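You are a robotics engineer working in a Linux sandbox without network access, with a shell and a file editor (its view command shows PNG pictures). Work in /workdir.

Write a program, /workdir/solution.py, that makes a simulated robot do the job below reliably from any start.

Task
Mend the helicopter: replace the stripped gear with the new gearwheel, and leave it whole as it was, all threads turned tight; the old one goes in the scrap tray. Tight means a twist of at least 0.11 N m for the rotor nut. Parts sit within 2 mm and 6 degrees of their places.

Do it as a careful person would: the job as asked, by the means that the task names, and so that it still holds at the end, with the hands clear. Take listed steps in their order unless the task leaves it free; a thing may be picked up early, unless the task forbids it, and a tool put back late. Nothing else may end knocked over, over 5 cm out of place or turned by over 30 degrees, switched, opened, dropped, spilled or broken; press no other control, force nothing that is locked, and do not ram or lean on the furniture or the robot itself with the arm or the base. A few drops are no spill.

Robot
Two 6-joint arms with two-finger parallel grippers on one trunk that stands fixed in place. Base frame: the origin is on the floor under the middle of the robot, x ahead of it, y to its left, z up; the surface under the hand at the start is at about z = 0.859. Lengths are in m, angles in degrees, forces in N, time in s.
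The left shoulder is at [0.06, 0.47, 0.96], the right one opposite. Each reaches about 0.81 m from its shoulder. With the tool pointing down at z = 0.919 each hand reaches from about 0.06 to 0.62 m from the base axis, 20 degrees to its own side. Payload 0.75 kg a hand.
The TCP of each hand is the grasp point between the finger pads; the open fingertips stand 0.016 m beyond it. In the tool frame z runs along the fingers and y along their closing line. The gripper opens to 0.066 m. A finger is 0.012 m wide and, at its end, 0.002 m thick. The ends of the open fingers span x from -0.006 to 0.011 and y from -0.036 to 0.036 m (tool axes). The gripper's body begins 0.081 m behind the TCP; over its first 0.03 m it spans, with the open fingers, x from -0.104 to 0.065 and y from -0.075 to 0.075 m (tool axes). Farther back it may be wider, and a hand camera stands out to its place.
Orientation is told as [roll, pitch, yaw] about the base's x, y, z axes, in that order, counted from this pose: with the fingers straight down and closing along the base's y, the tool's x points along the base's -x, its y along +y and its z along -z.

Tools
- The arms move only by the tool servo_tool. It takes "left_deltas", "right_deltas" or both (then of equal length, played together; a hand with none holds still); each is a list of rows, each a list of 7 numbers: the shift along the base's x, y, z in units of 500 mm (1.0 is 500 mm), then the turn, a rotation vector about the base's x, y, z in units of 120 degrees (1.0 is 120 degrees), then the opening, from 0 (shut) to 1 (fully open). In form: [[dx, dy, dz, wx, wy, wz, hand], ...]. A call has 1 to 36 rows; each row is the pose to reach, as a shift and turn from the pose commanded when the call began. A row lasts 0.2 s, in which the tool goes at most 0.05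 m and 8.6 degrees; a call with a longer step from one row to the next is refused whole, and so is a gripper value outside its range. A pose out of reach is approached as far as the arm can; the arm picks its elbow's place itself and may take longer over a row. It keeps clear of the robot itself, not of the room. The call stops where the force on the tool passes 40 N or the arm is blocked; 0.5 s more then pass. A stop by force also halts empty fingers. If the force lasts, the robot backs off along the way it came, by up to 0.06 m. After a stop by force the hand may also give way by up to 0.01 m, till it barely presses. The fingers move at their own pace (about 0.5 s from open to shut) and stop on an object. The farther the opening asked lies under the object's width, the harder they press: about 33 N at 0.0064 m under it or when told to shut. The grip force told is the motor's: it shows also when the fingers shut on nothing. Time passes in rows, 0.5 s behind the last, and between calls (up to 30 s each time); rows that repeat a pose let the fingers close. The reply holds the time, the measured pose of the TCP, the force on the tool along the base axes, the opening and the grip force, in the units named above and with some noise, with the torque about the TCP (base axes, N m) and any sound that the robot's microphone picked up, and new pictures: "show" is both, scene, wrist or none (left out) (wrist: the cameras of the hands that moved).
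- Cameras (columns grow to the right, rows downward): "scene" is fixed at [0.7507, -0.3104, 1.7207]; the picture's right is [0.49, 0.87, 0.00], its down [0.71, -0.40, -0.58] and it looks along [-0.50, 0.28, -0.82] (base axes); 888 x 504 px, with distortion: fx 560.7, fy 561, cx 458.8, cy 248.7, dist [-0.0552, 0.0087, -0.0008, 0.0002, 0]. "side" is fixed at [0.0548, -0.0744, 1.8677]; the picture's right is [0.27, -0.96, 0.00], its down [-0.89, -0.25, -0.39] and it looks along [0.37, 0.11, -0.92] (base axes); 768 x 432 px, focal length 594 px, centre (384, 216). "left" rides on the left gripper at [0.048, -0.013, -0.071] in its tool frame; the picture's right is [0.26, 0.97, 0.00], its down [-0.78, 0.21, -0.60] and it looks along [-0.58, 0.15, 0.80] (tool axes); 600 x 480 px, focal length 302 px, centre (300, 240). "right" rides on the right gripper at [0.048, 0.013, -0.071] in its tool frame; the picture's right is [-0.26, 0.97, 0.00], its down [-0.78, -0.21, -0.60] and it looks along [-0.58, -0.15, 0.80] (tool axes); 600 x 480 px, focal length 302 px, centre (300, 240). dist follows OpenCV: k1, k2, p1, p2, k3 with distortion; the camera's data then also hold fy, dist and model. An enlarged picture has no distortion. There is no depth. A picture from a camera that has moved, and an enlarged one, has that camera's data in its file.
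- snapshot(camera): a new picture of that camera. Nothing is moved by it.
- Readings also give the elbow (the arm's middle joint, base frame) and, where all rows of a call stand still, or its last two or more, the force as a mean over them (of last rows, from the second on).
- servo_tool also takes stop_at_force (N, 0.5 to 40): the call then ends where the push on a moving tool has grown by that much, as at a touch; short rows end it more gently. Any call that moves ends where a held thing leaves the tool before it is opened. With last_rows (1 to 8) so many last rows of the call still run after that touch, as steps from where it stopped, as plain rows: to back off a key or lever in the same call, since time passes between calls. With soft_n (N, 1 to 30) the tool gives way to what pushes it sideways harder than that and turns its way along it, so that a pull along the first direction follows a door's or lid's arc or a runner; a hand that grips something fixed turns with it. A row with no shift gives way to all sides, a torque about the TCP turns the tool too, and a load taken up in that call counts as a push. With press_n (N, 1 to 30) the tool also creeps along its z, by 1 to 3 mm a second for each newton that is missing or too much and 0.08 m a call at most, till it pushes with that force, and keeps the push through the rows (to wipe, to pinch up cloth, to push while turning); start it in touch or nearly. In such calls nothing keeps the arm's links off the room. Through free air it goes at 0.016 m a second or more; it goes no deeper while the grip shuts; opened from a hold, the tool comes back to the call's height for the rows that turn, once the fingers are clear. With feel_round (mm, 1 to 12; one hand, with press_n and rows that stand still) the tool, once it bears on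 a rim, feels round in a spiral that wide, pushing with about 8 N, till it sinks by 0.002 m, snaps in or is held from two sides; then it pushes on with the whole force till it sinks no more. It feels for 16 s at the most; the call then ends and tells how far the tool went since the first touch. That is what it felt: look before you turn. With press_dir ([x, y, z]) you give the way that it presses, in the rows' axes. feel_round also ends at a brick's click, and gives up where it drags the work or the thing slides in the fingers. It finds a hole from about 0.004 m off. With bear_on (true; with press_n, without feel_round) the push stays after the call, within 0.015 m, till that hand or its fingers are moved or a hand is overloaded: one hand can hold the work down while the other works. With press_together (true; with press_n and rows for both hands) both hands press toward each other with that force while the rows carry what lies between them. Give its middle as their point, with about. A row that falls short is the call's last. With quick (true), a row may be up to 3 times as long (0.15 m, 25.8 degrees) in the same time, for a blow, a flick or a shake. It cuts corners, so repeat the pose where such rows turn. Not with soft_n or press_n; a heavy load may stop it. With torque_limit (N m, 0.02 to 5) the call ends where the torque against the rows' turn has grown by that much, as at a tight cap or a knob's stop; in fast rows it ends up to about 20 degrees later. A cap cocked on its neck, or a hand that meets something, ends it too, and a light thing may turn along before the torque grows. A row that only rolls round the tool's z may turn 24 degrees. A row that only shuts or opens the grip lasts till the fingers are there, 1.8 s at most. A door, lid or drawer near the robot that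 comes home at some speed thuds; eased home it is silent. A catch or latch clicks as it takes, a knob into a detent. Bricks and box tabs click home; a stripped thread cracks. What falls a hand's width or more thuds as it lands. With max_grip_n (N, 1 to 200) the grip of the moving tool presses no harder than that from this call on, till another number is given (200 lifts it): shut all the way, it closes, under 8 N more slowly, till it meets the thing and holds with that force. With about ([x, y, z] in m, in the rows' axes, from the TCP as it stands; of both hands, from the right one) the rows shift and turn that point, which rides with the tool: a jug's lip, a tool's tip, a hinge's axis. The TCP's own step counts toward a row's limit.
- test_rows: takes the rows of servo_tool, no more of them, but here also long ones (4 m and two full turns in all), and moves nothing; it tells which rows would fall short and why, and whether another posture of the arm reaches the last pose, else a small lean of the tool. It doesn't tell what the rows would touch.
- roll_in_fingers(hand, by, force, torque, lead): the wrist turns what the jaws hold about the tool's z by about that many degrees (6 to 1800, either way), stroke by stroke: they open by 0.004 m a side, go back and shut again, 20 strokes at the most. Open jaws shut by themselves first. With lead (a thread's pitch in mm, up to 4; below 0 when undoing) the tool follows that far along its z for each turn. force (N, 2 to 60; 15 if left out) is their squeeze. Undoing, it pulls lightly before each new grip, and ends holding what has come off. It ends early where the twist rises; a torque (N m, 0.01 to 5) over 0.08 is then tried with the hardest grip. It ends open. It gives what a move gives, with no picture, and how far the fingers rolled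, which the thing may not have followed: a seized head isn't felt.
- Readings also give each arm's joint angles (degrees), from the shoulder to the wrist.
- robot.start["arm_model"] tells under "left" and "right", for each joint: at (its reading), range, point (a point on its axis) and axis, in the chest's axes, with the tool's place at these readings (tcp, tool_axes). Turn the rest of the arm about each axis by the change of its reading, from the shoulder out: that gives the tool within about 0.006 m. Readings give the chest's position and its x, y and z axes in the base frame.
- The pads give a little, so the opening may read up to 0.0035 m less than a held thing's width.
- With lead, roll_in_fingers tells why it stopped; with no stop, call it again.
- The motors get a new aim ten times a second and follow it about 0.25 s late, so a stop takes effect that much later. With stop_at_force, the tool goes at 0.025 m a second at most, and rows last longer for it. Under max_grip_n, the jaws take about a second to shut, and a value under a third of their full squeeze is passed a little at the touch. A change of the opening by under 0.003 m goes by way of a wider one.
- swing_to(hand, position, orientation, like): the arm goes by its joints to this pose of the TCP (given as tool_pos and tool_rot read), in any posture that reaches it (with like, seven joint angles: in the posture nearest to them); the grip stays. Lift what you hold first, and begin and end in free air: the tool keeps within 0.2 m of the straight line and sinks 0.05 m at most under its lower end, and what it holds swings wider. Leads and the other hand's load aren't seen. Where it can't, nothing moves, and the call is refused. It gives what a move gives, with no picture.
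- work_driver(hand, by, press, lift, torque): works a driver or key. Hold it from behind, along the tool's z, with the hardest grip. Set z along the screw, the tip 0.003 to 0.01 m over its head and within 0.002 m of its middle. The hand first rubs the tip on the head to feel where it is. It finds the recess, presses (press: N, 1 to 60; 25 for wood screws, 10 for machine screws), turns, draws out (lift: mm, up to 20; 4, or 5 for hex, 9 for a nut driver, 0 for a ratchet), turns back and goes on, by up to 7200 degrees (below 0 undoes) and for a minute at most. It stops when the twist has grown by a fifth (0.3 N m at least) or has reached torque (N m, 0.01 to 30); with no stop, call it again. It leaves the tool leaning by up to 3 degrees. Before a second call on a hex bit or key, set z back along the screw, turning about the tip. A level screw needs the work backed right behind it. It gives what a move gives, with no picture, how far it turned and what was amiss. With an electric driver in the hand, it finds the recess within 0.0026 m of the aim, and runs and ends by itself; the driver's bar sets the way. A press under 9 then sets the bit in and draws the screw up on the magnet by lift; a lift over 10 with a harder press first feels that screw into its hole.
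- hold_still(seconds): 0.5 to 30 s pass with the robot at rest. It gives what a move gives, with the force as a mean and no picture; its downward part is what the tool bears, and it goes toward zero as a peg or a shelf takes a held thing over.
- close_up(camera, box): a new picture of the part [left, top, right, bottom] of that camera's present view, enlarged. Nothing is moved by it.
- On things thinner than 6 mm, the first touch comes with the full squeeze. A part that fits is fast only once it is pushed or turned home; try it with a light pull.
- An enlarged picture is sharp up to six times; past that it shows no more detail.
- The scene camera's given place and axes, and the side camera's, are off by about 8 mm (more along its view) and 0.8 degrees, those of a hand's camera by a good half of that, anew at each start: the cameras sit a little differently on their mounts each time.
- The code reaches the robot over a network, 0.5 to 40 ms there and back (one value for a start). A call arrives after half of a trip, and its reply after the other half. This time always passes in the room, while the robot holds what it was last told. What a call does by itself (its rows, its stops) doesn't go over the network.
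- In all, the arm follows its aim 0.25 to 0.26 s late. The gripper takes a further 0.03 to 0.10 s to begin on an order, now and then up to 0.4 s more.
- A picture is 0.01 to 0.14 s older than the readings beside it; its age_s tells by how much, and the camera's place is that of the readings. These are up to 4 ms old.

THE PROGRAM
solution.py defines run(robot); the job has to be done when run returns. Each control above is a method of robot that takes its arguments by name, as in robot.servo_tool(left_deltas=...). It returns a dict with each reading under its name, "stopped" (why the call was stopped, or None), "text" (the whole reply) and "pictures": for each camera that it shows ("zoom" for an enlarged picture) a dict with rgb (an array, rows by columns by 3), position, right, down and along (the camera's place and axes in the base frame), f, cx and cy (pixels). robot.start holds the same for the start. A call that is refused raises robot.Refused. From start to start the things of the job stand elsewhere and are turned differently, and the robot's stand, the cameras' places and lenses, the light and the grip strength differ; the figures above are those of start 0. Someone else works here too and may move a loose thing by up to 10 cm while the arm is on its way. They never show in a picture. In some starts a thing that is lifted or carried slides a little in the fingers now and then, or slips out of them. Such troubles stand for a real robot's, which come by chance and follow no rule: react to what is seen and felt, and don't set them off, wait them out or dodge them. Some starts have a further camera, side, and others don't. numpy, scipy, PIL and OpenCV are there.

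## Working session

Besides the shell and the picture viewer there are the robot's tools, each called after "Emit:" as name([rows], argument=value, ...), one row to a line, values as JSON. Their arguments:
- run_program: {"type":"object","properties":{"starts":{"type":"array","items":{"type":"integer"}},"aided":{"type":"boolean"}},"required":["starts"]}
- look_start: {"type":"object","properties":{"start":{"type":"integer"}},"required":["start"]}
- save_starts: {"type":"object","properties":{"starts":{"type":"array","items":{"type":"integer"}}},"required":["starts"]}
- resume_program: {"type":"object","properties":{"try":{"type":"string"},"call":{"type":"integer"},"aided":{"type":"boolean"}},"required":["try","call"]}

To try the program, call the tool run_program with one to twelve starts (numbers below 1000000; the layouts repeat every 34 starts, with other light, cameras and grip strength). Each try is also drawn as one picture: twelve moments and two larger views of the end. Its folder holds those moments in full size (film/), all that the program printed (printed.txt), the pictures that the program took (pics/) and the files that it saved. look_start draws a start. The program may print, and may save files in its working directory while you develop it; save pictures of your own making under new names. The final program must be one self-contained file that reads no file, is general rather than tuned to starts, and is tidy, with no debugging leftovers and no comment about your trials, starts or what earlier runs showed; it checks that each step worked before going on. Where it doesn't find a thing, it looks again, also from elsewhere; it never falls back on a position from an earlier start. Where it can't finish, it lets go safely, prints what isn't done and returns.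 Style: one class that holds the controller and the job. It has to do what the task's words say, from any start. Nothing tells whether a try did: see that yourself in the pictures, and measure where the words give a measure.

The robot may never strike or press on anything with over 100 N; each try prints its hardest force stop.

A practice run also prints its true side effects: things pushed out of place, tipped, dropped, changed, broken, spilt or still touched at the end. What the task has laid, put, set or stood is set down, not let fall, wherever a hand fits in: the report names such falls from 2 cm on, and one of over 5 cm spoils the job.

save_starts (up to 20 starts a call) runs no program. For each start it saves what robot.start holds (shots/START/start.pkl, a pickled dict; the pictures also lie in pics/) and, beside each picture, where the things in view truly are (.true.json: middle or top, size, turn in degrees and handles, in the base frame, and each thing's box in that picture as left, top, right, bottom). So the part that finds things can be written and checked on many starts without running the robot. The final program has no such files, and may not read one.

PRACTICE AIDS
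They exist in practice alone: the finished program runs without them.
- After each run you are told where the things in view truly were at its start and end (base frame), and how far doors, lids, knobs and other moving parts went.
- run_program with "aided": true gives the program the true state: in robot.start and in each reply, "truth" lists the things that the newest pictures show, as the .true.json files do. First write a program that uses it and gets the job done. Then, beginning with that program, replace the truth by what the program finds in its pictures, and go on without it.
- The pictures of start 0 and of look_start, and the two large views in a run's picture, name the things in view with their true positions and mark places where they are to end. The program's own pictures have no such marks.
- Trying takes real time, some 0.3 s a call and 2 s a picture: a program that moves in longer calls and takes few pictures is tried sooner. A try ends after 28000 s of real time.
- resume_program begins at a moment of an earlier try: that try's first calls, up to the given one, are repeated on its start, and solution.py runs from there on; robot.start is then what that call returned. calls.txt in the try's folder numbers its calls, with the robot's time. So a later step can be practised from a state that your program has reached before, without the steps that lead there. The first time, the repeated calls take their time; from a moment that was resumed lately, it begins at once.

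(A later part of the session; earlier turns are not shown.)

```bash
cd /workdir && ls . my runs && wc -l my/*.py && cat my/base.py my/kin.py
```

```text
.:
my
pics
runs
shots
solution.py
start0

my:
F1.pkl
G0.pkl
G1.pkl
__pycache__
ba.py
ba0.py
base.py
fing0.py
kin.py
m.png
model0.py
mont.py
ortho.py
pm.py
vis.py

runs:
003_start0
004_start0
005_start0
005_start1
006_start0
007_start0
007_start6
008_start0
   42 my/ba.py
   41 my/ba0.py
   49 my/base.py
   47 my/fing0.py
   23 my/kin.py
   26 my/model0.py
   10 my/mont.py
   15 my/ortho.py
   15 my/pm.py
  134 my/vis.py
  402 total
import numpy as np, cv2, pickle, time, os
from scipy.spatial.transform import Rotation as Rot
np.set_printoptions(precision=4,suppress=True,linewidth=200)
R0=np.diag([-1.,1,-1])
def rpy(r,p,y): return Rot.from_euler('xyz',[r,p,y],degrees=True).as_matrix()@R0
def to_rpy(R): return Rot.from_matrix(R@R0).as_euler('xyz',degrees=True)
class B:
    def __init__(s,robot):
        s.robot=robot; s.r=robot.start; s.log=[]; s.pics=[]; s.tag=''; s.n=0
        s.open={h:1.0 for h in('left','right')}
    def call(s,name,**k):
        r=getattr(s.robot,name)(**k); s.n+=1
        if 'left_tool_pos' in r: s.r=r
        for c,p in (r.get('pictures') or {}).items():
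            s.pics.append(dict(p,n=s.n,cam=k.get('camera',c),kind=c,tag=s.tag,read={a:v for a,v in s.r.items() if a not in('pictures','text','arm_model')}))
        s.log.append((s.n,name,k,{a:b for a,b in r.items() if a!='pictures'}))
        return r
    def pose(s,h): return np.array(s.r[h+'_tool_pos']), rpy(*s.r[h+'_tool_rot'])
    def rel(s,h,d,w=(0,0,0),op=None,step=0.03,hold=0,**k):
        d=np.array(d,float); w=np.array(w,float)
        if op is not None: s.open[h]=op
        n=int(max(1,np.ceil(np.linalg.norm(d)/step),np.ceil(np.linalg.norm(w)/7)))
        rows=[[*(d*(i+1)/n/0.5),*(w*(i+1)/n/120),s.open[h]] for i in range(n)]
        rows+=[rows[-1]]*hold
        rows=[[float(x) for x in r] for r in rows]
        return s.call('servo_tool',**{h+'_deltas':rows},**k)
    def go(s,h,p,R,it=1,**k):
        for i in range(it):
            p0,Rr=s.pose(h)
            r=s.rel(h,np.array(p)-p0,Rot.from_matrix(R@Rr.T).as_rotvec(degrees=True),**k)
        return r
    def show(s,h,tag=''):
        r=s.r
        print(s.n,tag,r['clock'],r[h+'_tool_pos'],r[h+'_tool_rot'],'F',r[h+'_wrist_force'],'T',r[h+'_wrist_torque'],'w',r[h+'_width'],r[h+'_grip_force'],r[h+'_joint angles'],r['stopped'])
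    def save(s):
        pickle.dump(s.log,open('log.pkl','wb')); pickle.dump(s.pics,open('pics.pkl','wb')); pickle.dump(s.robot.start,open('start.pkl','wb'))
def proj(p,X):
    d=np.atleast_2d(X)-p['position']; z=d@p['along']
    return np.c_[p['cx']+p['f']*(d@p['right'])/z,p['cy']+p['f']*(d@p['down'])/z]
def zoom(b,cam,X,z):
    r=b.call('snapshot',camera=cam); p=r['pictures'][cam]; h,w=p['rgb'].shape[:2]
    for x,zz in zip(X,z):
        u,v=proj(p,x)[0]; a=w/zz/2; c=h/zz/2
        u=np.clip(u,a,w-a); v=np.clip(v,c,h-c)
        b.call('close_up',camera=cam,box=[float(u-a),float(v-c),float(u+a),float(v+c)])
def side_pose(target,az,dist,pitch,dz=0):
    R=rpy(0,-pitch,az); a=np.radians(az)
    cam=np.array(target)-dist*np.array([np.cos(a),np.sin(a),0])+[0,0,dz]
    return [float(x) for x in cam-R@np.array([0.048,0.013,-0.071])],[0,-pitch,az]
import numpy as np
from scipy.spatial.transform import Rotation as Rot
J=[0,1,3,4,5,6]
class Kin:
    def __init__(s,m,chest):
        s.at=np.radians(np.array(m['at'])[J]); s.pt=np.array(m['point'])[J]+chest
        s.ax=np.array(m['axis'])[J]; s.ax/=np.linalg.norm(s.ax,axis=1)[:,None]
        s.p0=np.array(m['tcp'])+chest; s.R0=Rot.from_matrix(np.array(m['tool_axes']).T).as_matrix()
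    def fk(s,q):
        R=np.eye(3); t=np.zeros(3); ax=[];pt=[]
        for i in range(6):
            ax.append(R@s.ax[i]); pt.append(R@s.pt[i]+t)
            Ri=Rot.from_rotvec(s.ax[i]*(q[i]-s.at[i])).as_matrix()
            t=t+R@(s.pt[i]-Ri@s.pt[i]); R=R@Ri
        p=R@s.p0+t; ax=np.array(ax)
        return p,R@s.R0,np.vstack([np.cross(ax,p-np.array(pt)).T,ax.T])
    def ik(s,p,R,q):
        q=q.copy()
        for i in range(30):
            a,B,Jm=s.fk(q); e=np.r_[p-a,Rot.from_matrix(R@B.T).as_rotvec()]
            if np.abs(e).max()<1e-7: break
            q+=np.linalg.solve(Jm.T@Jm+1e-7*np.eye(6),Jm.T@e)
        return q
```

```bash
cd /workdir && cat my/vis.py my/model0.py
```

```text
import numpy as np, cv2
from scipy.spatial.transform import Rotation as Rot
from scipy.spatial import ConvexHull

def frame(p=(0,0,0), R=None, yaw=None):
    T=np.eye(4); T[:3,3]=p
    if R is not None: T[:3,:3]=R
    if yaw is not None: T[:3,:3]=Rot.from_euler('z',yaw,degrees=True).as_matrix()
    return T
inv=np.linalg.inv
def apply(T,X): return np.asarray(X,float)@T[:3,:3].T+T[:3,3]
def twist(d): return frame(d[:3],Rot.from_rotvec(d[3:]).as_matrix())
def untwist(T): return np.r_[T[:3,3],Rot.from_matrix(T[:3,:3]).as_rotvec()]
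def unit(v): return v/np.maximum(np.linalg.norm(v,axis=-1,keepdims=True),1e-12)

class Shape:
    """Edge samples of a rigid thing, and the convex solids that can hide them (mm)."""
    def __init__(s):
        s.P=np.zeros((0,3)); s.D=np.zeros((0,3)); s.rad=np.zeros(0); s.solids=[]; s.tag=[]; s.name=''
    def add(s,P,D,rad=0.):
        s.P=np.vstack([s.P,P]); s.D=np.vstack([s.D,unit(np.broadcast_to(D,P.shape))])
        s.rad=np.r_[s.rad,np.broadcast_to(rad,len(P))]; s.tag+=[s.name]*len(P)
    def line(s,a,b,n):
        a,b=np.array(a,float),np.array(b,float); t=(np.arange(n)[:,None]+.5)/n
        s.add(a+t*(b-a),b-a)
    def path(s,pts,n):
        for a,b in zip(pts[:-1],pts[1:]): s.line(a,b,n)
    def tube(s,a,b,r,n,r2=None):
        a,b=np.array(a,float),np.array(b,float); t=(np.arange(n)+.5)/n
        rr=r+t*((r if r2 is None else r2)-r)
        for side in (1,-1): s.add(a+t[:,None]*(b-a),b-a,side*rr)
    def ring(s,z,r,n,x=0,y=0,span=(0,360)):
        a=np.radians(span[0]+(np.arange(n)+.5)/n*(span[1]-span[0])); c,si=np.cos(a),np.sin(a)
        s.add(np.c_[x+r*c,y+r*si,z+0*a],np.c_[-si,c,0*a])
    def solid(s,pts):
        eq=ConvexHull(np.array(pts,float)).equations
        s.solids.append(eq[np.unique(eq.round(4),axis=0,return_index=True)[1]])
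    def box(s,x,y,z): s.solid([(a,b,c) for a in x for b in y for c in z])
    def drum(s,z0,z1,r,x=0,y=0):
        a=np.arange(16)*np.pi/8
        s.solid([(x+r*np.cos(t),y+r*np.sin(t),z) for t in a for z in (z0,z1)])
    def points(s,eye):
        v=eye-s.P; v-=s.D*np.sum(v*s.D,1,keepdims=True); d=np.linalg.norm(v,axis=1); v=unit(v)
        k=np.clip(np.abs(s.rad)/np.maximum(d,1e-6),0,1)
        return s.P+np.cross(s.D,v)*(s.rad*np.sqrt(1-k*k))[:,None]+v*(np.abs(s.rad)*k)[:,None]
    def hides(s,X,eye,skin=0.35):
        hid=np.zeros(len(X),bool); d=eye-X
        for eq in s.solids:
            h=X@eq[:,:3].T+eq[:,3]+skin; k=d@eq[:,:3].T
            t=-h/np.where(np.abs(k)<1e-9,1e-9,k)
            hid|=np.maximum(np.where(k<=-1e-9,t,0).max(1),0)<np.minimum(np.where(k>-1e-9,t,1).min(1),1)
        return hid

class View:
    """A picture, its lens, and its colour gradients."""
    def __init__(s,pic):
        s.rgb=pic['rgb']; s.f=pic['f']; s.c=np.array([pic['cx'],pic['cy']])-.5
        s.told=frame(np.array(pic['position'])*1e3,Rot.from_matrix(np.array([pic['right'],pic['down'],pic['along']]).T).as_matrix())
        s.h,s.w=s.rgb.shape[:2]
        g=np.log(cv2.GaussianBlur(s.rgb.astype(np.float32),(0,0),0.9)+40)
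        r,gr,b=g[...,0],g[...,1],g[...,2]
        s.feat=np.dstack([(r+gr+b)/3,r-gr,0.7*((r+gr)/2-b)])
    def project(s,C): return s.c+s.f*C[...,:2]/np.maximum(C[...,2:],1e-3)

def samples(shape,view,T,covers=()):
    """T: thing -> camera. covers: (shape, pose in camera) that can hide it."""
    eye=inv(T)[:3,3]; X=shape.points(eye); C=apply(T,X); uv=view.project(C)
    t=view.project(apply(T,X+0.1*shape.D))-uv; L=np.linalg.norm(t,axis=1); t=unit(t)
    ok=(C[:,2]>10)&(uv>3).all(1)&(uv<[view.w-4,view.h-4]).all(1)&(L*C[:,2]/view.f>0.03)
    i=np.flatnonzero(ok); i=i[~shape.hides(X[i],eye)]
    for other,To in covers:
        Ti=inv(To); i=i[~other.hides(apply(Ti,C[i]),Ti[:3,3],getattr(other,'skin',0.35))]
    return i,X[i],uv[i],np.c_[-t[i,1],t[i,0]]

def edges(view,uv,n,reach,keep=4):
    """The strongest colour steps along each normal: offsets (px) and weights."""
    o=np.arange(-reach-2,reach+2.01,1.0); t=np.c_[n[:,1],-n[:,0]]; prof=0
    for k in (-1.5,0,1.5):
        q=(uv[:,None]+o[None,:,None]*n[:,None]+k*t[:,None]).astype(np.float32)
        prof=prof+cv2.remap(view.feat,q[...,0],q[...,1],cv2.INTER_CUBIC,borderMode=cv2.BORDER_REPLICATE)/3
    g=np.linalg.norm(prof[:,2:]-prof[:,:-2],axis=2)/2
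    a,b,c=g[:,:-2],g[:,1:-1],g[:,2:]
    peak=np.where((b>a)&(b>=c),b,0)
    off=o[2:-2]+np.clip((a-c)/np.minimum(2*(a-2*b+c),-1e-9),-.5,.5)
    j=np.argsort(-peak,axis=1)[:,:keep]
    m=np.take_along_axis(peak,j,1)
    return np.take_along_axis(off,j,1),np.clip((m-0.008)/0.03,0,1)*(0.5+0.5*np.clip(m/0.15,0,1))

def jac(view,T,X,n):
    C=apply(T,X); z=C[:,2]
    g=np.c_[n,-(n*C[:,:2]).sum(1)/z]*(view.f/z)[:,None]@T[:3,:3]
    return np.c_[g,np.cross(X,g)]

def assign(off,w,sig):
    p=w*np.exp(-0.5*(off/sig)**2); tot=p.sum(1)
    return (p*off).sum(1)/(tot+1e-9),tot/(tot+0.15)

def fit(shape,views,T,prior,covers=(),sigmas=(5,3,2,1.4,1.0),noise=1.5):
    T0=T.copy(); Li=inv(prior)
    for sig in sigmas:
        data=[]
        for v in views:
            i,X,uv,n=samples(shape,v,T,covers)
            if len(i): data.append((v,X,uv,n,*edges(v,uv,n,int(3*sig+2))))
        for it in range(4):
            H=Li.copy(); g=-Li@untwist(inv(T0)@T); W=[]
            for v,X,uv,n,off,w in data:
                r,k=assign(off-((v.project(apply(T,X))-uv)*n).sum(1)[:,None],w,sig)
                Jm=jac(v,T,X,n); kk=k/(noise*sig)**2
                H+=Jm.T@(Jm*kk[:,None]); g+=Jm.T@(r*kk); W.append(k)
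            T=T@twist(np.linalg.solve(H,g))
    W=np.concatenate(W) if W else np.zeros(1)
    return T,H-Li,W

def grad_bank(view,spread):
    gx=cv2.Sobel(view.feat,-1,1,0)/8; gy=cv2.Sobel(view.feat,-1,0,1)/8
    m=np.sqrt((gx*gx+gy*gy).sum(2)); out=[]
    for a in np.arange(8)*np.pi/8:
        g=np.linalg.norm(gx*np.cos(a)+gy*np.sin(a),axis=2)
        e=((g/(m+1e-6))**6*np.clip((m-0.008)/0.04,0,1)).astype(np.float32)
        e=cv2.GaussianBlur(cv2.dilate(e,np.ones((2*spread+1,)*2)),(0,0),spread)
        out.append(e-0.7*cv2.blur(e,(41,41)))
    return np.array(out)

def shift_scores(bank,uv,n,R):
    b=np.round(np.arctan2(n[:,1],n[:,0])/(np.pi/8)).astype(int)%8; acc=np.zeros((2*R+1,2*R+1),np.float32)
    for (u,v),k in zip(np.round(uv).astype(int),b): acc+=bank[k,v:v+2*R+1,u:u+2*R+1]
    return acc

def draw(shape,view,T,covers=(),img=None,col=(0,255,0),k=1):
    img=cv2.resize(view.rgb,None,fx=k,fy=k,interpolation=cv2.INTER_CUBIC) if img is None else img
    i,X,uv,n=samples(shape,view,T,covers)
    for p in (uv+.5)*k-.5: cv2.circle(img,tuple(np.round(p*16).astype(int)),14,col,-1,cv2.LINE_AA,4)
    return img
from vis import *
P0=dict(skx=40,skr=2.5,bz=36,br=5,nr=12.8,nh=3.5,nz=136,hr=9,gx=5,gy=36,gz1=128.5,gz0=120,blz=124,bl0=5,bl1=19,st0=150,st1=161,fz=110,fr=1.2,p0=55,p1=78,py=9,pz=111,
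 sr=17,sz1=97,sz0=89,sfr=13,brx=10,bry=60,brz=75,gr=31.5,gz=57,fx=15,fzz=50)
def whole(p):
    g=type('o',(),p); s=Shape()
    for k in (1,-1):
        s.name='skid'; s.tube((k*g.skx,-45,2.5),(k*g.skx,50,2.5),g.skr,16)
        s.name='grip'; s.path([(g.gx,k*10,g.gz1),(g.gx,k*g.gy,g.gz1),(-g.gx,k*g.gy,g.gz1),(-g.gx,k*10,g.gz1)],5)
        for x in (1,-1): s.line((x*g.gx,k*10,g.gz0),(x*g.gx,k*34,g.gz0),5)
        s.box((-g.gx,g.gx),(k*5,k*g.gy),(g.gz0,g.gz1))
        s.name='blade'
        for x in (g.bl0,-g.bl1): s.line((k*x,k*60,g.blz),(k*x,k*160,g.blz),12)
        for y in (g.st0,g.st1): s.line((k*g.bl0,k*y,g.blz+1),(-k*g.bl1,k*y,g.blz+1),5)
        s.solid([(k*x,k*y,z) for x,y in[(g.bl0,34),(-4,34),(-g.bl1,55),(-g.bl1,168),(0,176),(g.bl0,172)] for z in (g.blz-1,g.blz+1)])
        s.name='fly'; s.tube((k*12,0,g.fz),(k*53,0,g.fz),g.fr,6)
        s.path([(k*g.p0,g.py,g.pz),(k*g.p1,g.py,g.pz),(k*g.p1,-g.py,g.pz),(k*g.p0,-g.py,g.pz),(k*g.p0,g.py,g.pz)],4)
        s.box((k*g.p0,k*g.p1),(-g.py,g.py),(g.pz-2,g.pz))
        s.name='bridge'; s.line((k*g.brx,-54,g.brz),(k*g.brx,54,g.brz),14); s.line((k*g.brx,-54,70),(k*g.brx,54,70),14); s.line((-5,k*g.bry,g.brz),(5,k*g.bry,g.brz),3)
    s.box((-g.brx,g.brx),(-g.bry,g.bry),(70,g.brz))
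    s.name='boom'; s.tube((0,-70,g.bz),(0,-240,g.bz),g.br,18)
    s.name='nut'; s.ring(145,g.nr,24); s.ring(g.nz,g.nr,24); s.ring(145,g.nh,10); s.drum(g.nz,145,13); s.tube((0,0,137),(0,0,144),g.nr,3)
    s.name='hub'; s.tube((0,0,103),(0,0,118),g.hr,4); s.drum(102,132,g.hr)
    s.name='swash'; s.ring(g.sz1,g.sr,24); s.ring(g.sz0,g.sr,24); s.drum(g.sz0,g.sz1,g.sr); s.ring(102,g.sfr,20); s.drum(97,102,g.sfr)
    s.name='gear'; s.ring(g.gz,g.gr,30); s.drum(52,g.gz,32)
    s.box((-g.fx,g.fx),(-62,62),(20,g.fzz)); s.solid([(x,62,z) for x in(-20,20) for z in (20,58)]+[(0,131,30),(0,125,25)])
    return s
```

```bash
cd /workdir && cat my/ba0.py my/fing0.py my/ba.py my/pm.py my/ortho.py
```

```text
import sys; sys.path.insert(0,'my')
from base import *; from model0 import *; from pm import montage
def fingers0(w):
    s=Shape(); s.skin=-4.
    for k in (1,-1):
        s.solid([(x,k*(w/2+y),z) for x,y,z in [(-6,0,16),(6,0,16),(-6,2,16),(6,2,16),(-12,0,-60),(30,0,-50),(-12,20,-60),(30,20,-50)]])
    return s
CAM={'left':frame([47.6,-12.6,-71.2],Rot.from_matrix(np.array([[.256,.9666,0],[-.776,.2055,-.596],[-.5765,.1527,.8027]]).T).as_matrix()),
     'right':frame([47.6,12.6,-71.2],Rot.from_matrix(np.array([[-.256,.9666,0],[-.776,-.2055,-.596],[-.5765,-.1527,.8027]]).T).as_matrix())}
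if __name__=='__main__':
  G=[]
  sh=whole(P0)
  for d in ('007_start0','007_start6'):
    P=pickle.load(open(f'runs/{d}/pics.pkl','rb'))
    for i,p in enumerate(P):
        if p['tag'] not in('heli','side'): continue
        if p['kind']!='zoom':
            nut=[t for t in p['read']['truth'] if t['name']=='rotor nut']
            if nut: H=frame(np.array(nut[0]['centre'])*1e3-[0,0,138],yaw=nut[0]['yaw']+90)
            G.append(dict(d=d,i=i,pics=[p],H=H,cam=p['cam'],read=p['read']))
        else: G[-1]['pics'].append(p)
  ims=[];lab=[]
  for g in G:
    vs=[View(p) for p in g['pics']]; v=vs[0]; T=inv(v.told)@g['H']; cov=[(fingers0(66),inv(CAM[g['cam']]))]
    R=45; bank=np.pad(grad_bank(v,2),((0,0),(R,R),(R,R))); best=None
    c=apply(T,[0,0,100])
    for roll in np.arange(-6,6.1,2):
      for dz in (-12,-6,0,6,12):
        Tt=frame(unit(c)*dz,Rot.from_rotvec(unit(c)*np.radians(roll)).as_matrix())@T
        i,X,uv,n=samples(sh,v,Tt,cov); a=shift_scores(bank,uv,n,R); y,x=np.unravel_index(a.argmax(),a.shape)
        if best is None or a.max()>best[0]:
            c0=apply(Tt,[0,0,100]); c1=c0+np.array([x-R,y-R,0])*c0[2]/v.f
            best=(a.max(),frame(R=Rot.align_vectors([unit(c1)],[unit(c0)])[0].as_matrix())@Tt)
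    pr=np.diag([10,10,10,.05,.05,.05])**2
    T,Hh,W=fit(sh,[v],best[1],pr,cov,sigmas=(4,3,2,1.5))
    T,Hh,W=fit(sh,vs,T,pr,cov,sigmas=(4,3,2,1.5))
    g['T']=T; g['q']=W.mean(); e=untwist(g['H']@inv(T)@inv(v.told)); 
    print(g['d'],g['i'],round(W.mean(),2),len(W),np.round((g['H']@inv(T))[:3,3]-v.told[:3,3],1),np.round(np.degrees(e[3:]),1))
    ims.append(draw(sh,v,T,cov)); lab.append(g['i'])
  pickle.dump(G,open('my/G0.pkl','wb'))
  montage([ims[i] for i in (0,1,2,6,10,12,13,14,18)],3,labels=[lab[i] for i in (0,1,2,6,10,12,13,14,18)])
import sys; sys.path.insert(0,'my')
from base import *; from model0 import *; from pm import montage; from ba import *; from ba0 import CAM
F0=dict(xa=-6,xb=6,zt=16,y0=0,t0=1.3,ma=6.4,mb=16,s=2.5,mt=12,mb2=16,L=40,dy=0)
def fingers(p,w):
    g=type('o',(),p); s=Shape()
    for k in (1,-1):
        y=lambda a:k*(w/2+g.y0+a)+g.dy
        a0,b0,c0=(g.xa,y(0),g.zt),(g.xb,y(0),g.zt),(g.xb,y(g.t0),g.zt)
        a1,b1,c1=(g.xa-g.ma,y(g.s),g.zt-g.L),(g.xb+g.mb,y(g.s),g.zt-g.L),(g.xb+g.mb2,y(g.mt),g.zt-g.L)
        s.name='tip'; s.line(a0,b0,8); s.name='end'; s.line(b0,c0,1)
        s.name='far'; s.line(a0,a1,25); s.name='out'; s.line(c0,c1,25)
        s.solid([a0,b0,c0,a1,b1,c1,(g.xa,y(g.t0),g.zt),(g.xa-g.ma,y(g.mt),g.zt-g.L)])
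    return s
def tips(v):
    lum=cv2.GaussianBlur(v.rgb.astype(np.float32).max(2),(0,0),1)
    return lum
if __name__=='__main__':
  G=[]
  for d in ('007_start0','007_start6'):
    P=pickle.load(open(f'runs/{d}/pics.pkl','rb')); vs=[]
    for p in P[:8]:
        v=View(p); v.arg=round(p['read']['left_width']*1e3,1); vs.append(v)
    G.append(dict(vs=vs,T=inv(CAM['left']),T0=inv(CAM['left']),cam='left'))
  for i in range(40):
    s=pickle.load(open(f'shots/{i}/start.pkl','rb'))
    for h in ('left','right'):
        v=View(s['pictures'][h]); v.arg=66.; G.append(dict(vs=[v],T=inv(CAM[h]),T0=inv(CAM[h]),cam=h))
  def dark(v,sh,T0):
    # coarse: silhouette contrast over camera shifts
    L=np.log(cv2.GaussianBlur(v.rgb.astype(np.float32).mean(2),(0,0),2)+20); best=None
    eye=inv(T0)[:3,3]; i,X,uv,n=samples(sh,v,T0); cen=np.array([[0,np.sign(x[1])*37,0] for x in X]); 
    sg=np.sign(((v.project(apply(T0,X))-v.project(apply(T0,np.c_[X[:,0]*0+3,np.sign(X[:,1])*(35+0.1*(16-X[:,2])),X[:,2]-3])))*n).sum(1)); n=n*sg[:,None]
    gr=np.stack(np.meshgrid(*[np.arange(-10,10.1,1)]*3),-1).reshape(-1,3)
    uv=v.project(apply(T0,X[None]+gr[:,None])).astype(np.float32); n=n.astype(np.float32)
    sm=lambda q:cv2.remap(L,q[...,0],q[...,1],cv2.INTER_LINEAR,borderMode=cv2.BORDER_REPLICATE)
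    sc=np.clip(sm(uv+4*n)-sm(uv-4*n),-.8,.8).mean(1); return T0@frame(gr[sc.argmax()]),sc.max()
  P=dict(F0)
  for rep in range(3):
    for g in G:
        v=g['vs'][0]; g['T'],sc=dark(v,fingers(P,v.arg),g['T0']); g['pr']=[3,3,3,.006,.006,.006]
    P=bundle(fingers,P,[k for k in P if k not in('L','mb','zt')],G,[5,4,3,2,1.5,1],scale=False)
  E=np.array([untwist(inv(g['T0'])@g['T']) for g in G]); E[:,3:]*=57.3
  for h in('left','right'):
    m=np.array([g['cam']==h for g in G]); print(h,E[m].mean(0),E[m].std(0),np.abs(E[m]).max(0))
  print(E[:2],E[2],E[14],np.round([g['q'] for g in G],2))
  montage([draw(fingers(P,v.arg),v,G[0]['T']) for v in [G[0]['vs'][j] for j in(0,1,6,7)]]+[draw(fingers(P,66),G[j]['vs'][0],G[j]['T']) for j in (5,8)],3)
  pickle.dump((P,[g['T'] for g in G]),open('my/F1.pkl','wb'))
from vis import *
def bundle(make,P,free,G,sigmas,psig=2.0,verbose=True,scale=True):
    """G: dicts with vs, T, cov; optional 'fix' (pose fixed), 'arg' (extra argument of make), 'pr' (prior sigmas)."""
    P=dict(P); n=len(free)
    for sig in sigmas:
        cache={}
        def shapes(arg):
            if arg not in cache:
                mk=(lambda q:make(q)) if arg is None else (lambda q:make(q,arg))
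                sh=mk(P); so=Shape.solid; Shape.solid=lambda s,p:None
                cache[arg]=(sh,[mk(dict(P,**{k:P[k]+0.02})) for k in free]); Shape.solid=so
            return cache[arg]
        data=[]
        for g in G:
            A=[];B=[];O=[];W=[];S=[];tags=[]
            for v in g['vs']:
                sh,dsh=shapes(getattr(v,'arg',g.get('arg'))); T=g['T']; eye=inv(T)[:3,3]; X0=sh.points(eye)
                dX=np.stack([(d.points(eye)-X0)/0.02 for d in dsh],-1)
                i,X,uv,nn=samples(sh,v,T,g.get('cov',()))
                if not len(i): continue
                sc=max(1,(v.f/np.median(apply(T,X)[:,2])/3.5))**0.5 if sig>1.3 and scale else 1
                off,w=edges(v,uv,nn,int(3*sig*sc+2)); Jm=jac(v,T,X,nn); S.append(np.full(len(i),sig*sc))
                A.append(Jm); B.append(np.einsum('ij,ijk->ik',Jm[:,:3],dX[i])); O.append(off); W.append(w); tags+=[sh.tag[k] for k in i]
            data.append((np.vstack(A),np.vstack(B),np.vstack(O),np.vstack(W),np.concatenate(S),np.array(tags)))
        dp=np.zeros(n); dT=np.zeros((len(G),6))
        for it in range(6):
            H=np.eye(n)/psig**2; b=-dp/psig**2; keep=[]
            for j,(A,B,O,W,S,tags) in enumerate(data):
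                r,k=assign(O-(A@dT[j]+B@dp)[:,None],W,S[:,None]); G[j]['q']=k.mean(); G[j]['res']=(r,k,tags); k=k/(2*S)**2
                pr=np.diag(1/np.array(G[j].get('pr',[10,10,10,.1,.1,.1]))**2)*(1e10 if G[j].get('fix') else 1)
                Haa=inv(A.T@(A*k[:,None])+pr); Hab=A.T@(B*k[:,None]); ga=A.T@(r*k)-pr@(dT[j]+(untwist(inv(G[j]['T0'])@G[j]['T']) if 'T0' in G[j] else 0))
                H+=B.T@(B*k[:,None])-Hab.T@Haa@Hab; b+=B.T@(r*k)-Hab.T@Haa@ga; keep.append((Haa,Hab,ga))
            d=np.linalg.solve(H,b); dp+=d
            for j,(Haa,Hab,ga) in enumerate(keep): dT[j]+=Haa@(ga-Hab@d)
        for k,d in zip(free,dp): P[k]+=d
        for g,d in zip(G,dT): g['T']=g['T']@twist(d)
    sd=np.sqrt(np.diag(inv(H)))
    if verbose:
        print(', '.join(f'{k}={P[k]:.2f}'+(f'(±{s:.1f})' if s>.15 else '') for k,s in zip(free,sd)))
        r,k,t=[np.concatenate([g['res'][i] for g in G]) for i in range(3)]
        print({str(x):(round(float(k[t==x].mean()),2),round(float(np.sqrt((r[t==x]**2*k[t==x]).sum()/k[t==x].sum())),2)) for x in sorted(set(t))})
    return P
import pickle,sys,cv2,numpy as np
def montage(ims,n,out='my/m.png',W=1900,labels=None):
    ims=[np.ascontiguousarray(i[...,::-1]) for i in ims]
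    h=max(i.shape[0] for i in ims); w=max(i.shape[1] for i in ims)
    ims=[cv2.copyMakeBorder(i,0,h-i.shape[0],0,w-i.shape[1],cv2.BORDER_CONSTANT) for i in ims]
    s=min(1,W/(w*n))
    if s<1: ims=[cv2.resize(i,None,fx=s,fy=s,interpolation=cv2.INTER_AREA) for i in ims]
    if labels:
        for i,f in zip(ims,labels): cv2.putText(i,str(f),(5,15),0,0.5,(0,255,255),1)
    while len(ims)%n: ims.append(np.zeros_like(ims[0]))
    cv2.imwrite(out,np.vstack([np.hstack(ims[i:i+n]) for i in range(0,len(ims),n)]))
if __name__=='__main__':
    P=pickle.load(open(sys.argv[1]+'/pics.pkl','rb')); n=int(sys.argv[2]); idx=list(eval(sys.argv[3]))
    montage([P[i]['rgb'] for i in idx],n,labels=[f"{i%len(P)} {P[i]['tag']}" for i in idx],W=int(sys.argv[4]) if len(sys.argv)>4 else 1900)
    print(len(P))
import numpy as np, cv2, json
def ortho(img,f,cx,cy,Tco,o,ea,eb,ra,rb,s=5,grid=10):
    a=np.arange(ra[0],ra[1],1/s); b=np.arange(rb[1],rb[0],-1/s)
    X=np.array(o)+a[None,:,None]*np.array(ea)+b[:,None,None]*np.array(eb)
    C=X@Tco[:3,:3].T+Tco[:3,3]
    out=cv2.remap(img,(cx+f*C[...,0]/C[...,2]-.5).astype('f'),(cy+f*C[...,1]/C[...,2]-.5).astype('f'),cv2.INTER_CUBIC)
    ov=out.copy()
    for g in range(int(np.ceil(ra[0]/grid))*grid,int(ra[1]),grid):
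        x=int((g-ra[0])*s); cv2.line(ov,(x,0),(x,out.shape[0]),(0,255,0),1)
    for g in range(int(np.ceil(rb[0]/grid))*grid,int(rb[1]),grid):
        y=int((rb[1]-g)*s); cv2.line(ov,(0,y),(out.shape[1],y),(0,255,0),1)
    out=cv2.addWeighted(out,.75,ov,.25,0)
    for g in range(int(np.ceil(ra[0]/grid))*grid,int(ra[1]),grid): cv2.putText(out,str(g),(int((g-ra[0])*s)+1,12),0,.38,(255,255,0),1)
    for g in range(int(np.ceil(rb[0]/grid))*grid,int(rb[1]),grid): cv2.putText(out,str(g),(1,int((rb[1]-g)*s)-2),0,.38,(255,255,0),1)
    return out
```

View /workdir/start0/pics/000_scene.png

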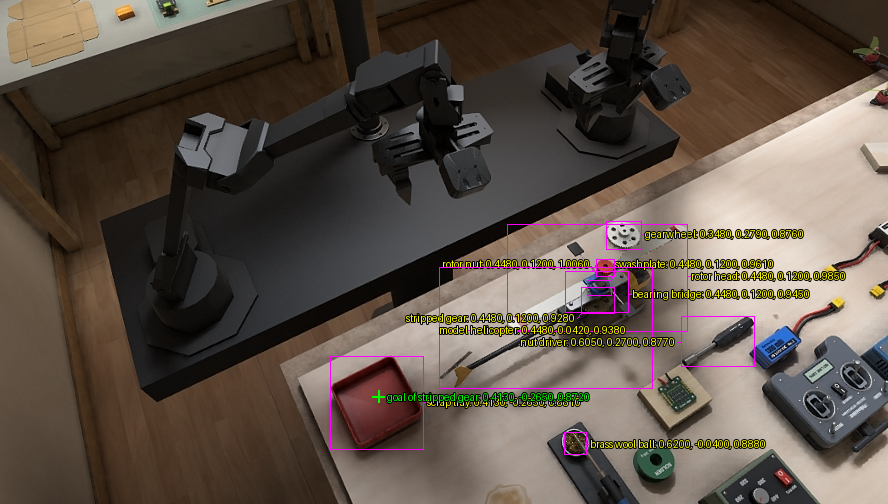

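```bash
cd /workdir && cat solution.py | head -80; python3 - <<'E'
import pickle,json,numpy as np
s=pickle.load(open('shots/0/start.pkl','rb'))
print(s.keys()); print(json.dumps(s['arm_model'])[:1500])
print({k:(v if k!='rgb' else v.shape) for k,v in s['pictures']['scene'].items()})
t=json.load(open('shots/0/pics/000_scene.true.json'))
print(json.dumps(t)[:3500])
G=pickle.load(open('my/G1.pkl','rb')); print(G[0] if isinstance(G[0],dict) else type(G))
F=pickle.load(open('my/F1.pkl','rb')); print(F[0])
E
python3 my/pm.py runs/007_start0 4 '[8,10,12,14,20,28,32,34,36,40,44,48]'
```

```text
import sys; sys.path.insert(0,'/workdir/my')
from base import *; from kin import *
def run(robot):
    b=B(robot); L='left'; s=robot.start
    K=Kin(s['arm_model'][L],np.array(s['chest position']))
    P=[0.54,0.34,1.03]; st=dict(p=np.array(P),R=rpy(0,0,0))
    b.call('swing_to',hand=L,position=P,orientation=[0,0,0])
    q0=K.ik(st['p'],st['R'],np.radians(np.array(b.r['left_joint angles'])[J]))
    def play(qs,**k):
        rows=[]
        for dq in qs:
            p,R,_=K.fk(q0+np.radians(dq)); rows.append([float(x) for x in [*(p-st['p'])*2,*Rot.from_matrix(R@st['R'].T).as_rotvec(degrees=True)/120,1]])
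        st['p'],st['R']=p,R
        b.call('servo_tool',left_deltas=rows,**k)
        return np.r_[np.array(b.r['left_joint angles'])[J]-np.degrees(q0),(np.array(b.r['left_tool_pos'])-P)*1e3]
    one=np.ones(6); z=0*one; d=np.array([.25,.65,.45,.2,.2,.45])
    def test(name,seq,n=10,**k):
        o=np.array([play(seq,**k) for i in range(n)]); print(name,'\n   mean',o.mean(0).round(2),'\n   std ',o[1:].std(0).round(2))
        return o
    print(test('zero',[z],8)[:,6:].T)
    test('from below',[-2*one]*3+[z])
    test('from above',[2*one]*3+[z])
    test('from below slow',[-2*one]*3+[-one*a for a in np.linspace(2,0,12)])
    test('from above slow',[2*one]*3+[one*a for a in np.linspace(2,0,12)])
    test('from below hold',[-2*one]*3+[z]*10)
    test('dither',[2*one]*2+[d*a*(-1)**i for i,a in enumerate(np.linspace(3,.5,10))]+[z])
    test('dither from below',[-2*one]*2+[d*a*(-1)**i for i,a in enumerate(np.linspace(3,.5,10))]+[z])
    test('dither2',[2*one]*2+[d*a*(-1)**(i//2+1) for i,a in enumerate(np.linspace(2.5,.5,12))]+[z])
    print(test('zero',[z]*5,8)[:,6:].T)
    b.save()
dict_keys(['stopped', 'text', 'clock', 'left_tool_pos', 'left_tool_rot', 'left_wrist_force', 'left_wrist_torque', 'left_width', 'left_grip_force', 'left_joint angles', 'left_elbow', 'right_tool_pos', 'right_tool_rot', 'right_wrist_force', 'right_wrist_torque', 'right_width', 'right_grip_force', 'right_joint angles', 'right_elbow', 'chest position', 'chest axes', 'pictures', 'arm_model'])
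{"left": {"at": [48.93, -2.05, 0.0, 76.66, 0.11, 106.46, 48.67], "range": [[-175.0, 175.0], [-104.0, 70.0], [0.0, 0.0], [2.0, 178.0], [-175.0, 175.0], [-105.0, 126.0], [-175.0, 175.0]], "point": [[0.06, 0.47, -0.048], [0.06, 0.47, 0.0], [0.06, 0.47, 0.0], [0.0921, 0.4332, 0.3019], [0.2187, 0.2878, 0.355], [0.2821, 0.2151, 0.3816], [0.2806, 0.2165, 0.2768]], "axis": [[0.0, 0.0, -1.0], [0.7539, 0.6569, 0.0], [0.0, 0.0, 0.0], [0.7539, 0.6569, 0.0], [-0.6334, 0.7269, -0.2654], [0.7543, 0.6565, -0.0019], [0.0136, -0.0128, 0.9998]], "slides": [false, false, false, false, false, false, false], "tcp": [0.2794, 0.2177, 0.1818], "tool_axes": [[-0.9999, 0.0043, 0.0129], [0.0044, 0.9999, 0.0127], [-0.0128, 0.0128, -0.9998]]}, "right": {"at": [60.78, 25.79, 0.0, 37.36, 0.11, 118.1, 60.49], "range": [[-175.0, 175.0], [-104.0, 70.0], [0.0, 0.0], [2.0, 178.0], [-175.0, 175.0], [-105.0, 126.0], [-175.0, 175.0]], "point": [[0.06, -0.47, -0.0481], [0.06, -0.47, 0.0], [0.06, -0.47, 0.0], [0.1499, -0.3093, 0.2442], [0.237, -0.1536, 0.3346], [0.2805, -0.0757, 0.3797], [0.2792, -0.0776, 0.275]], "axis": [[0.0, 0.0, 1.0], [-0.8728, 0.4881, 0.0], [0.0, 0.0, 0.0], [-0.8728, 0.4881, 0.0], [0.4355, 0.7787, 0.4517], [-0.8732, 0.4873, 0.0017], [-0.0121, -0.0181, -0.9998]], "slides": [false, false, false, false, false, false, false], "tcp": [0.2782, -0.0793, 0.18], "tool_axes": [[-0.9999, -0.0051, 0.0114], [-0.0053, 0.9998, -0.0181], [-0.0113, -0.0181, -0.9998]]}}
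{'position': array([ 0.7507, -0.3104,  1.7207]), 'right': array([0.49  , 0.8717, 0.    ]), 'down': array([ 0.7116, -0.3999, -0.5777]), 'along': array([-0.5036,  0.283 , -0.8163]), 'f': 560.7, 'cx': 458.8, 'cy': 248.7, 'fy': 561.0, 'dist': array([-0.0552,  0.0087, -0.0008,  0.0002,  0.    ]), 'model': 'radial', 'age_s': 0.123, 'rgb': (504, 888, 3)}
{"time_s": 0.0, "things": [{"name": "gearwheel", "centre": [0.348, 0.279, 0.876], "size": [0.064, 0.064, 0.017], "yaw": -93.0, "tilt": 0, "foot_top_z": [0.868, 0.885], "box": [606, 221, 641, 249]}, {"name": "bearing bridge", "centre": [0.448, 0.12, 0.945], "size": [0.12, 0.02, 0.014], "yaw": -90.0, "tilt": 0, "foot_top_z": [0.938, 0.952], "box": [565, 271, 628, 312]}, {"name": "swashplate", "centre": [0.448, 0.12, 0.961], "size": [0.034, 0.034, 0.018], "yaw": -90.0, "tilt": 0, "foot_top_z": [0.952, 0.97], "box": [587, 280, 611, 295]}, {"name": "rotor head", "centre": [0.448, 0.12, 0.985], "size": [0.352, 0.156, 0.03], "yaw": -90.0, "tilt": 0, "foot_top_z": [0.97, 1.0], "box": [507, 224, 687, 331]}, {"name": "rotor nut", "centre": [0.448, 0.12, 1.006], "size": [0.026, 0.026, 0.013], "yaw": -90.0, "tilt": 0, "foot_top_z": [1.0, 1.013], "box": [596, 259, 614, 276]}, {"name": "stripped gear", "centre": [0.448, 0.12, 0.928], "size": [0.064, 0.064, 0.017], "yaw": -90.0, "tilt": 0, "foot_top_z": [0.92, 0.937], "box": [581, 287, 614, 313]}, {"name": "scrap tray", "top": [0.413, -0.265, 0.872], "size": [0.104, 0.104], "yaw": -90.0}, {"name": "model helicopter", "centre": [0.448, 0.042, 0.938], "size": [0.418, 0.085, 0.141], "yaw": -90.0, "tilt": 0, "foot_top_z": [0.868, 1.009], "box": [439, 267, 652, 388]}, {"name": "scrap tray", "centre": [0.413, -0.265, 0.881], "size": [0.11, 0.11, 0.026], "yaw": -90.0, "tilt": 0, "foot_top_z": [0.868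, 0.894], "box": [330, 356, 423, 449]}, {"name": "nut driver", "centre": [0.605, 0.27, 0.877], "size": [0.021, 0.152, 0.018], "yaw": 180.0, "tilt": 0, "foot_top_z": [0.868, 0.886], "box": [681, 316, 754, 366]}, {"name": "brass wool ball", "centre": [0.62, -0.04, 0.888], "size": [0.033, 0.033, 0.021], "yaw": -90.0, "tilt": 0, "foot_top_z": [0.878, 0.899], "box": [564, 432, 586, 454]}]}
<class 'tuple'>
{'xa': np.float64(-1.1354895194354189), 'xb': np.float64(8.703693589612401), 'zt': 16, 'y0': np.float64(-0.04059710860340772), 't0': np.float64(1.6981196049750371), 'ma': np.float64(13.97831323088935), 'mb': 16, 's': np.float64(3.8158308977873276), 'mt': np.float64(19.20082550218487), 'mb2': np.float64(8.055373424258308), 'L': 40, 'dy': np.float64(-0.17603938140986172)}
66
```

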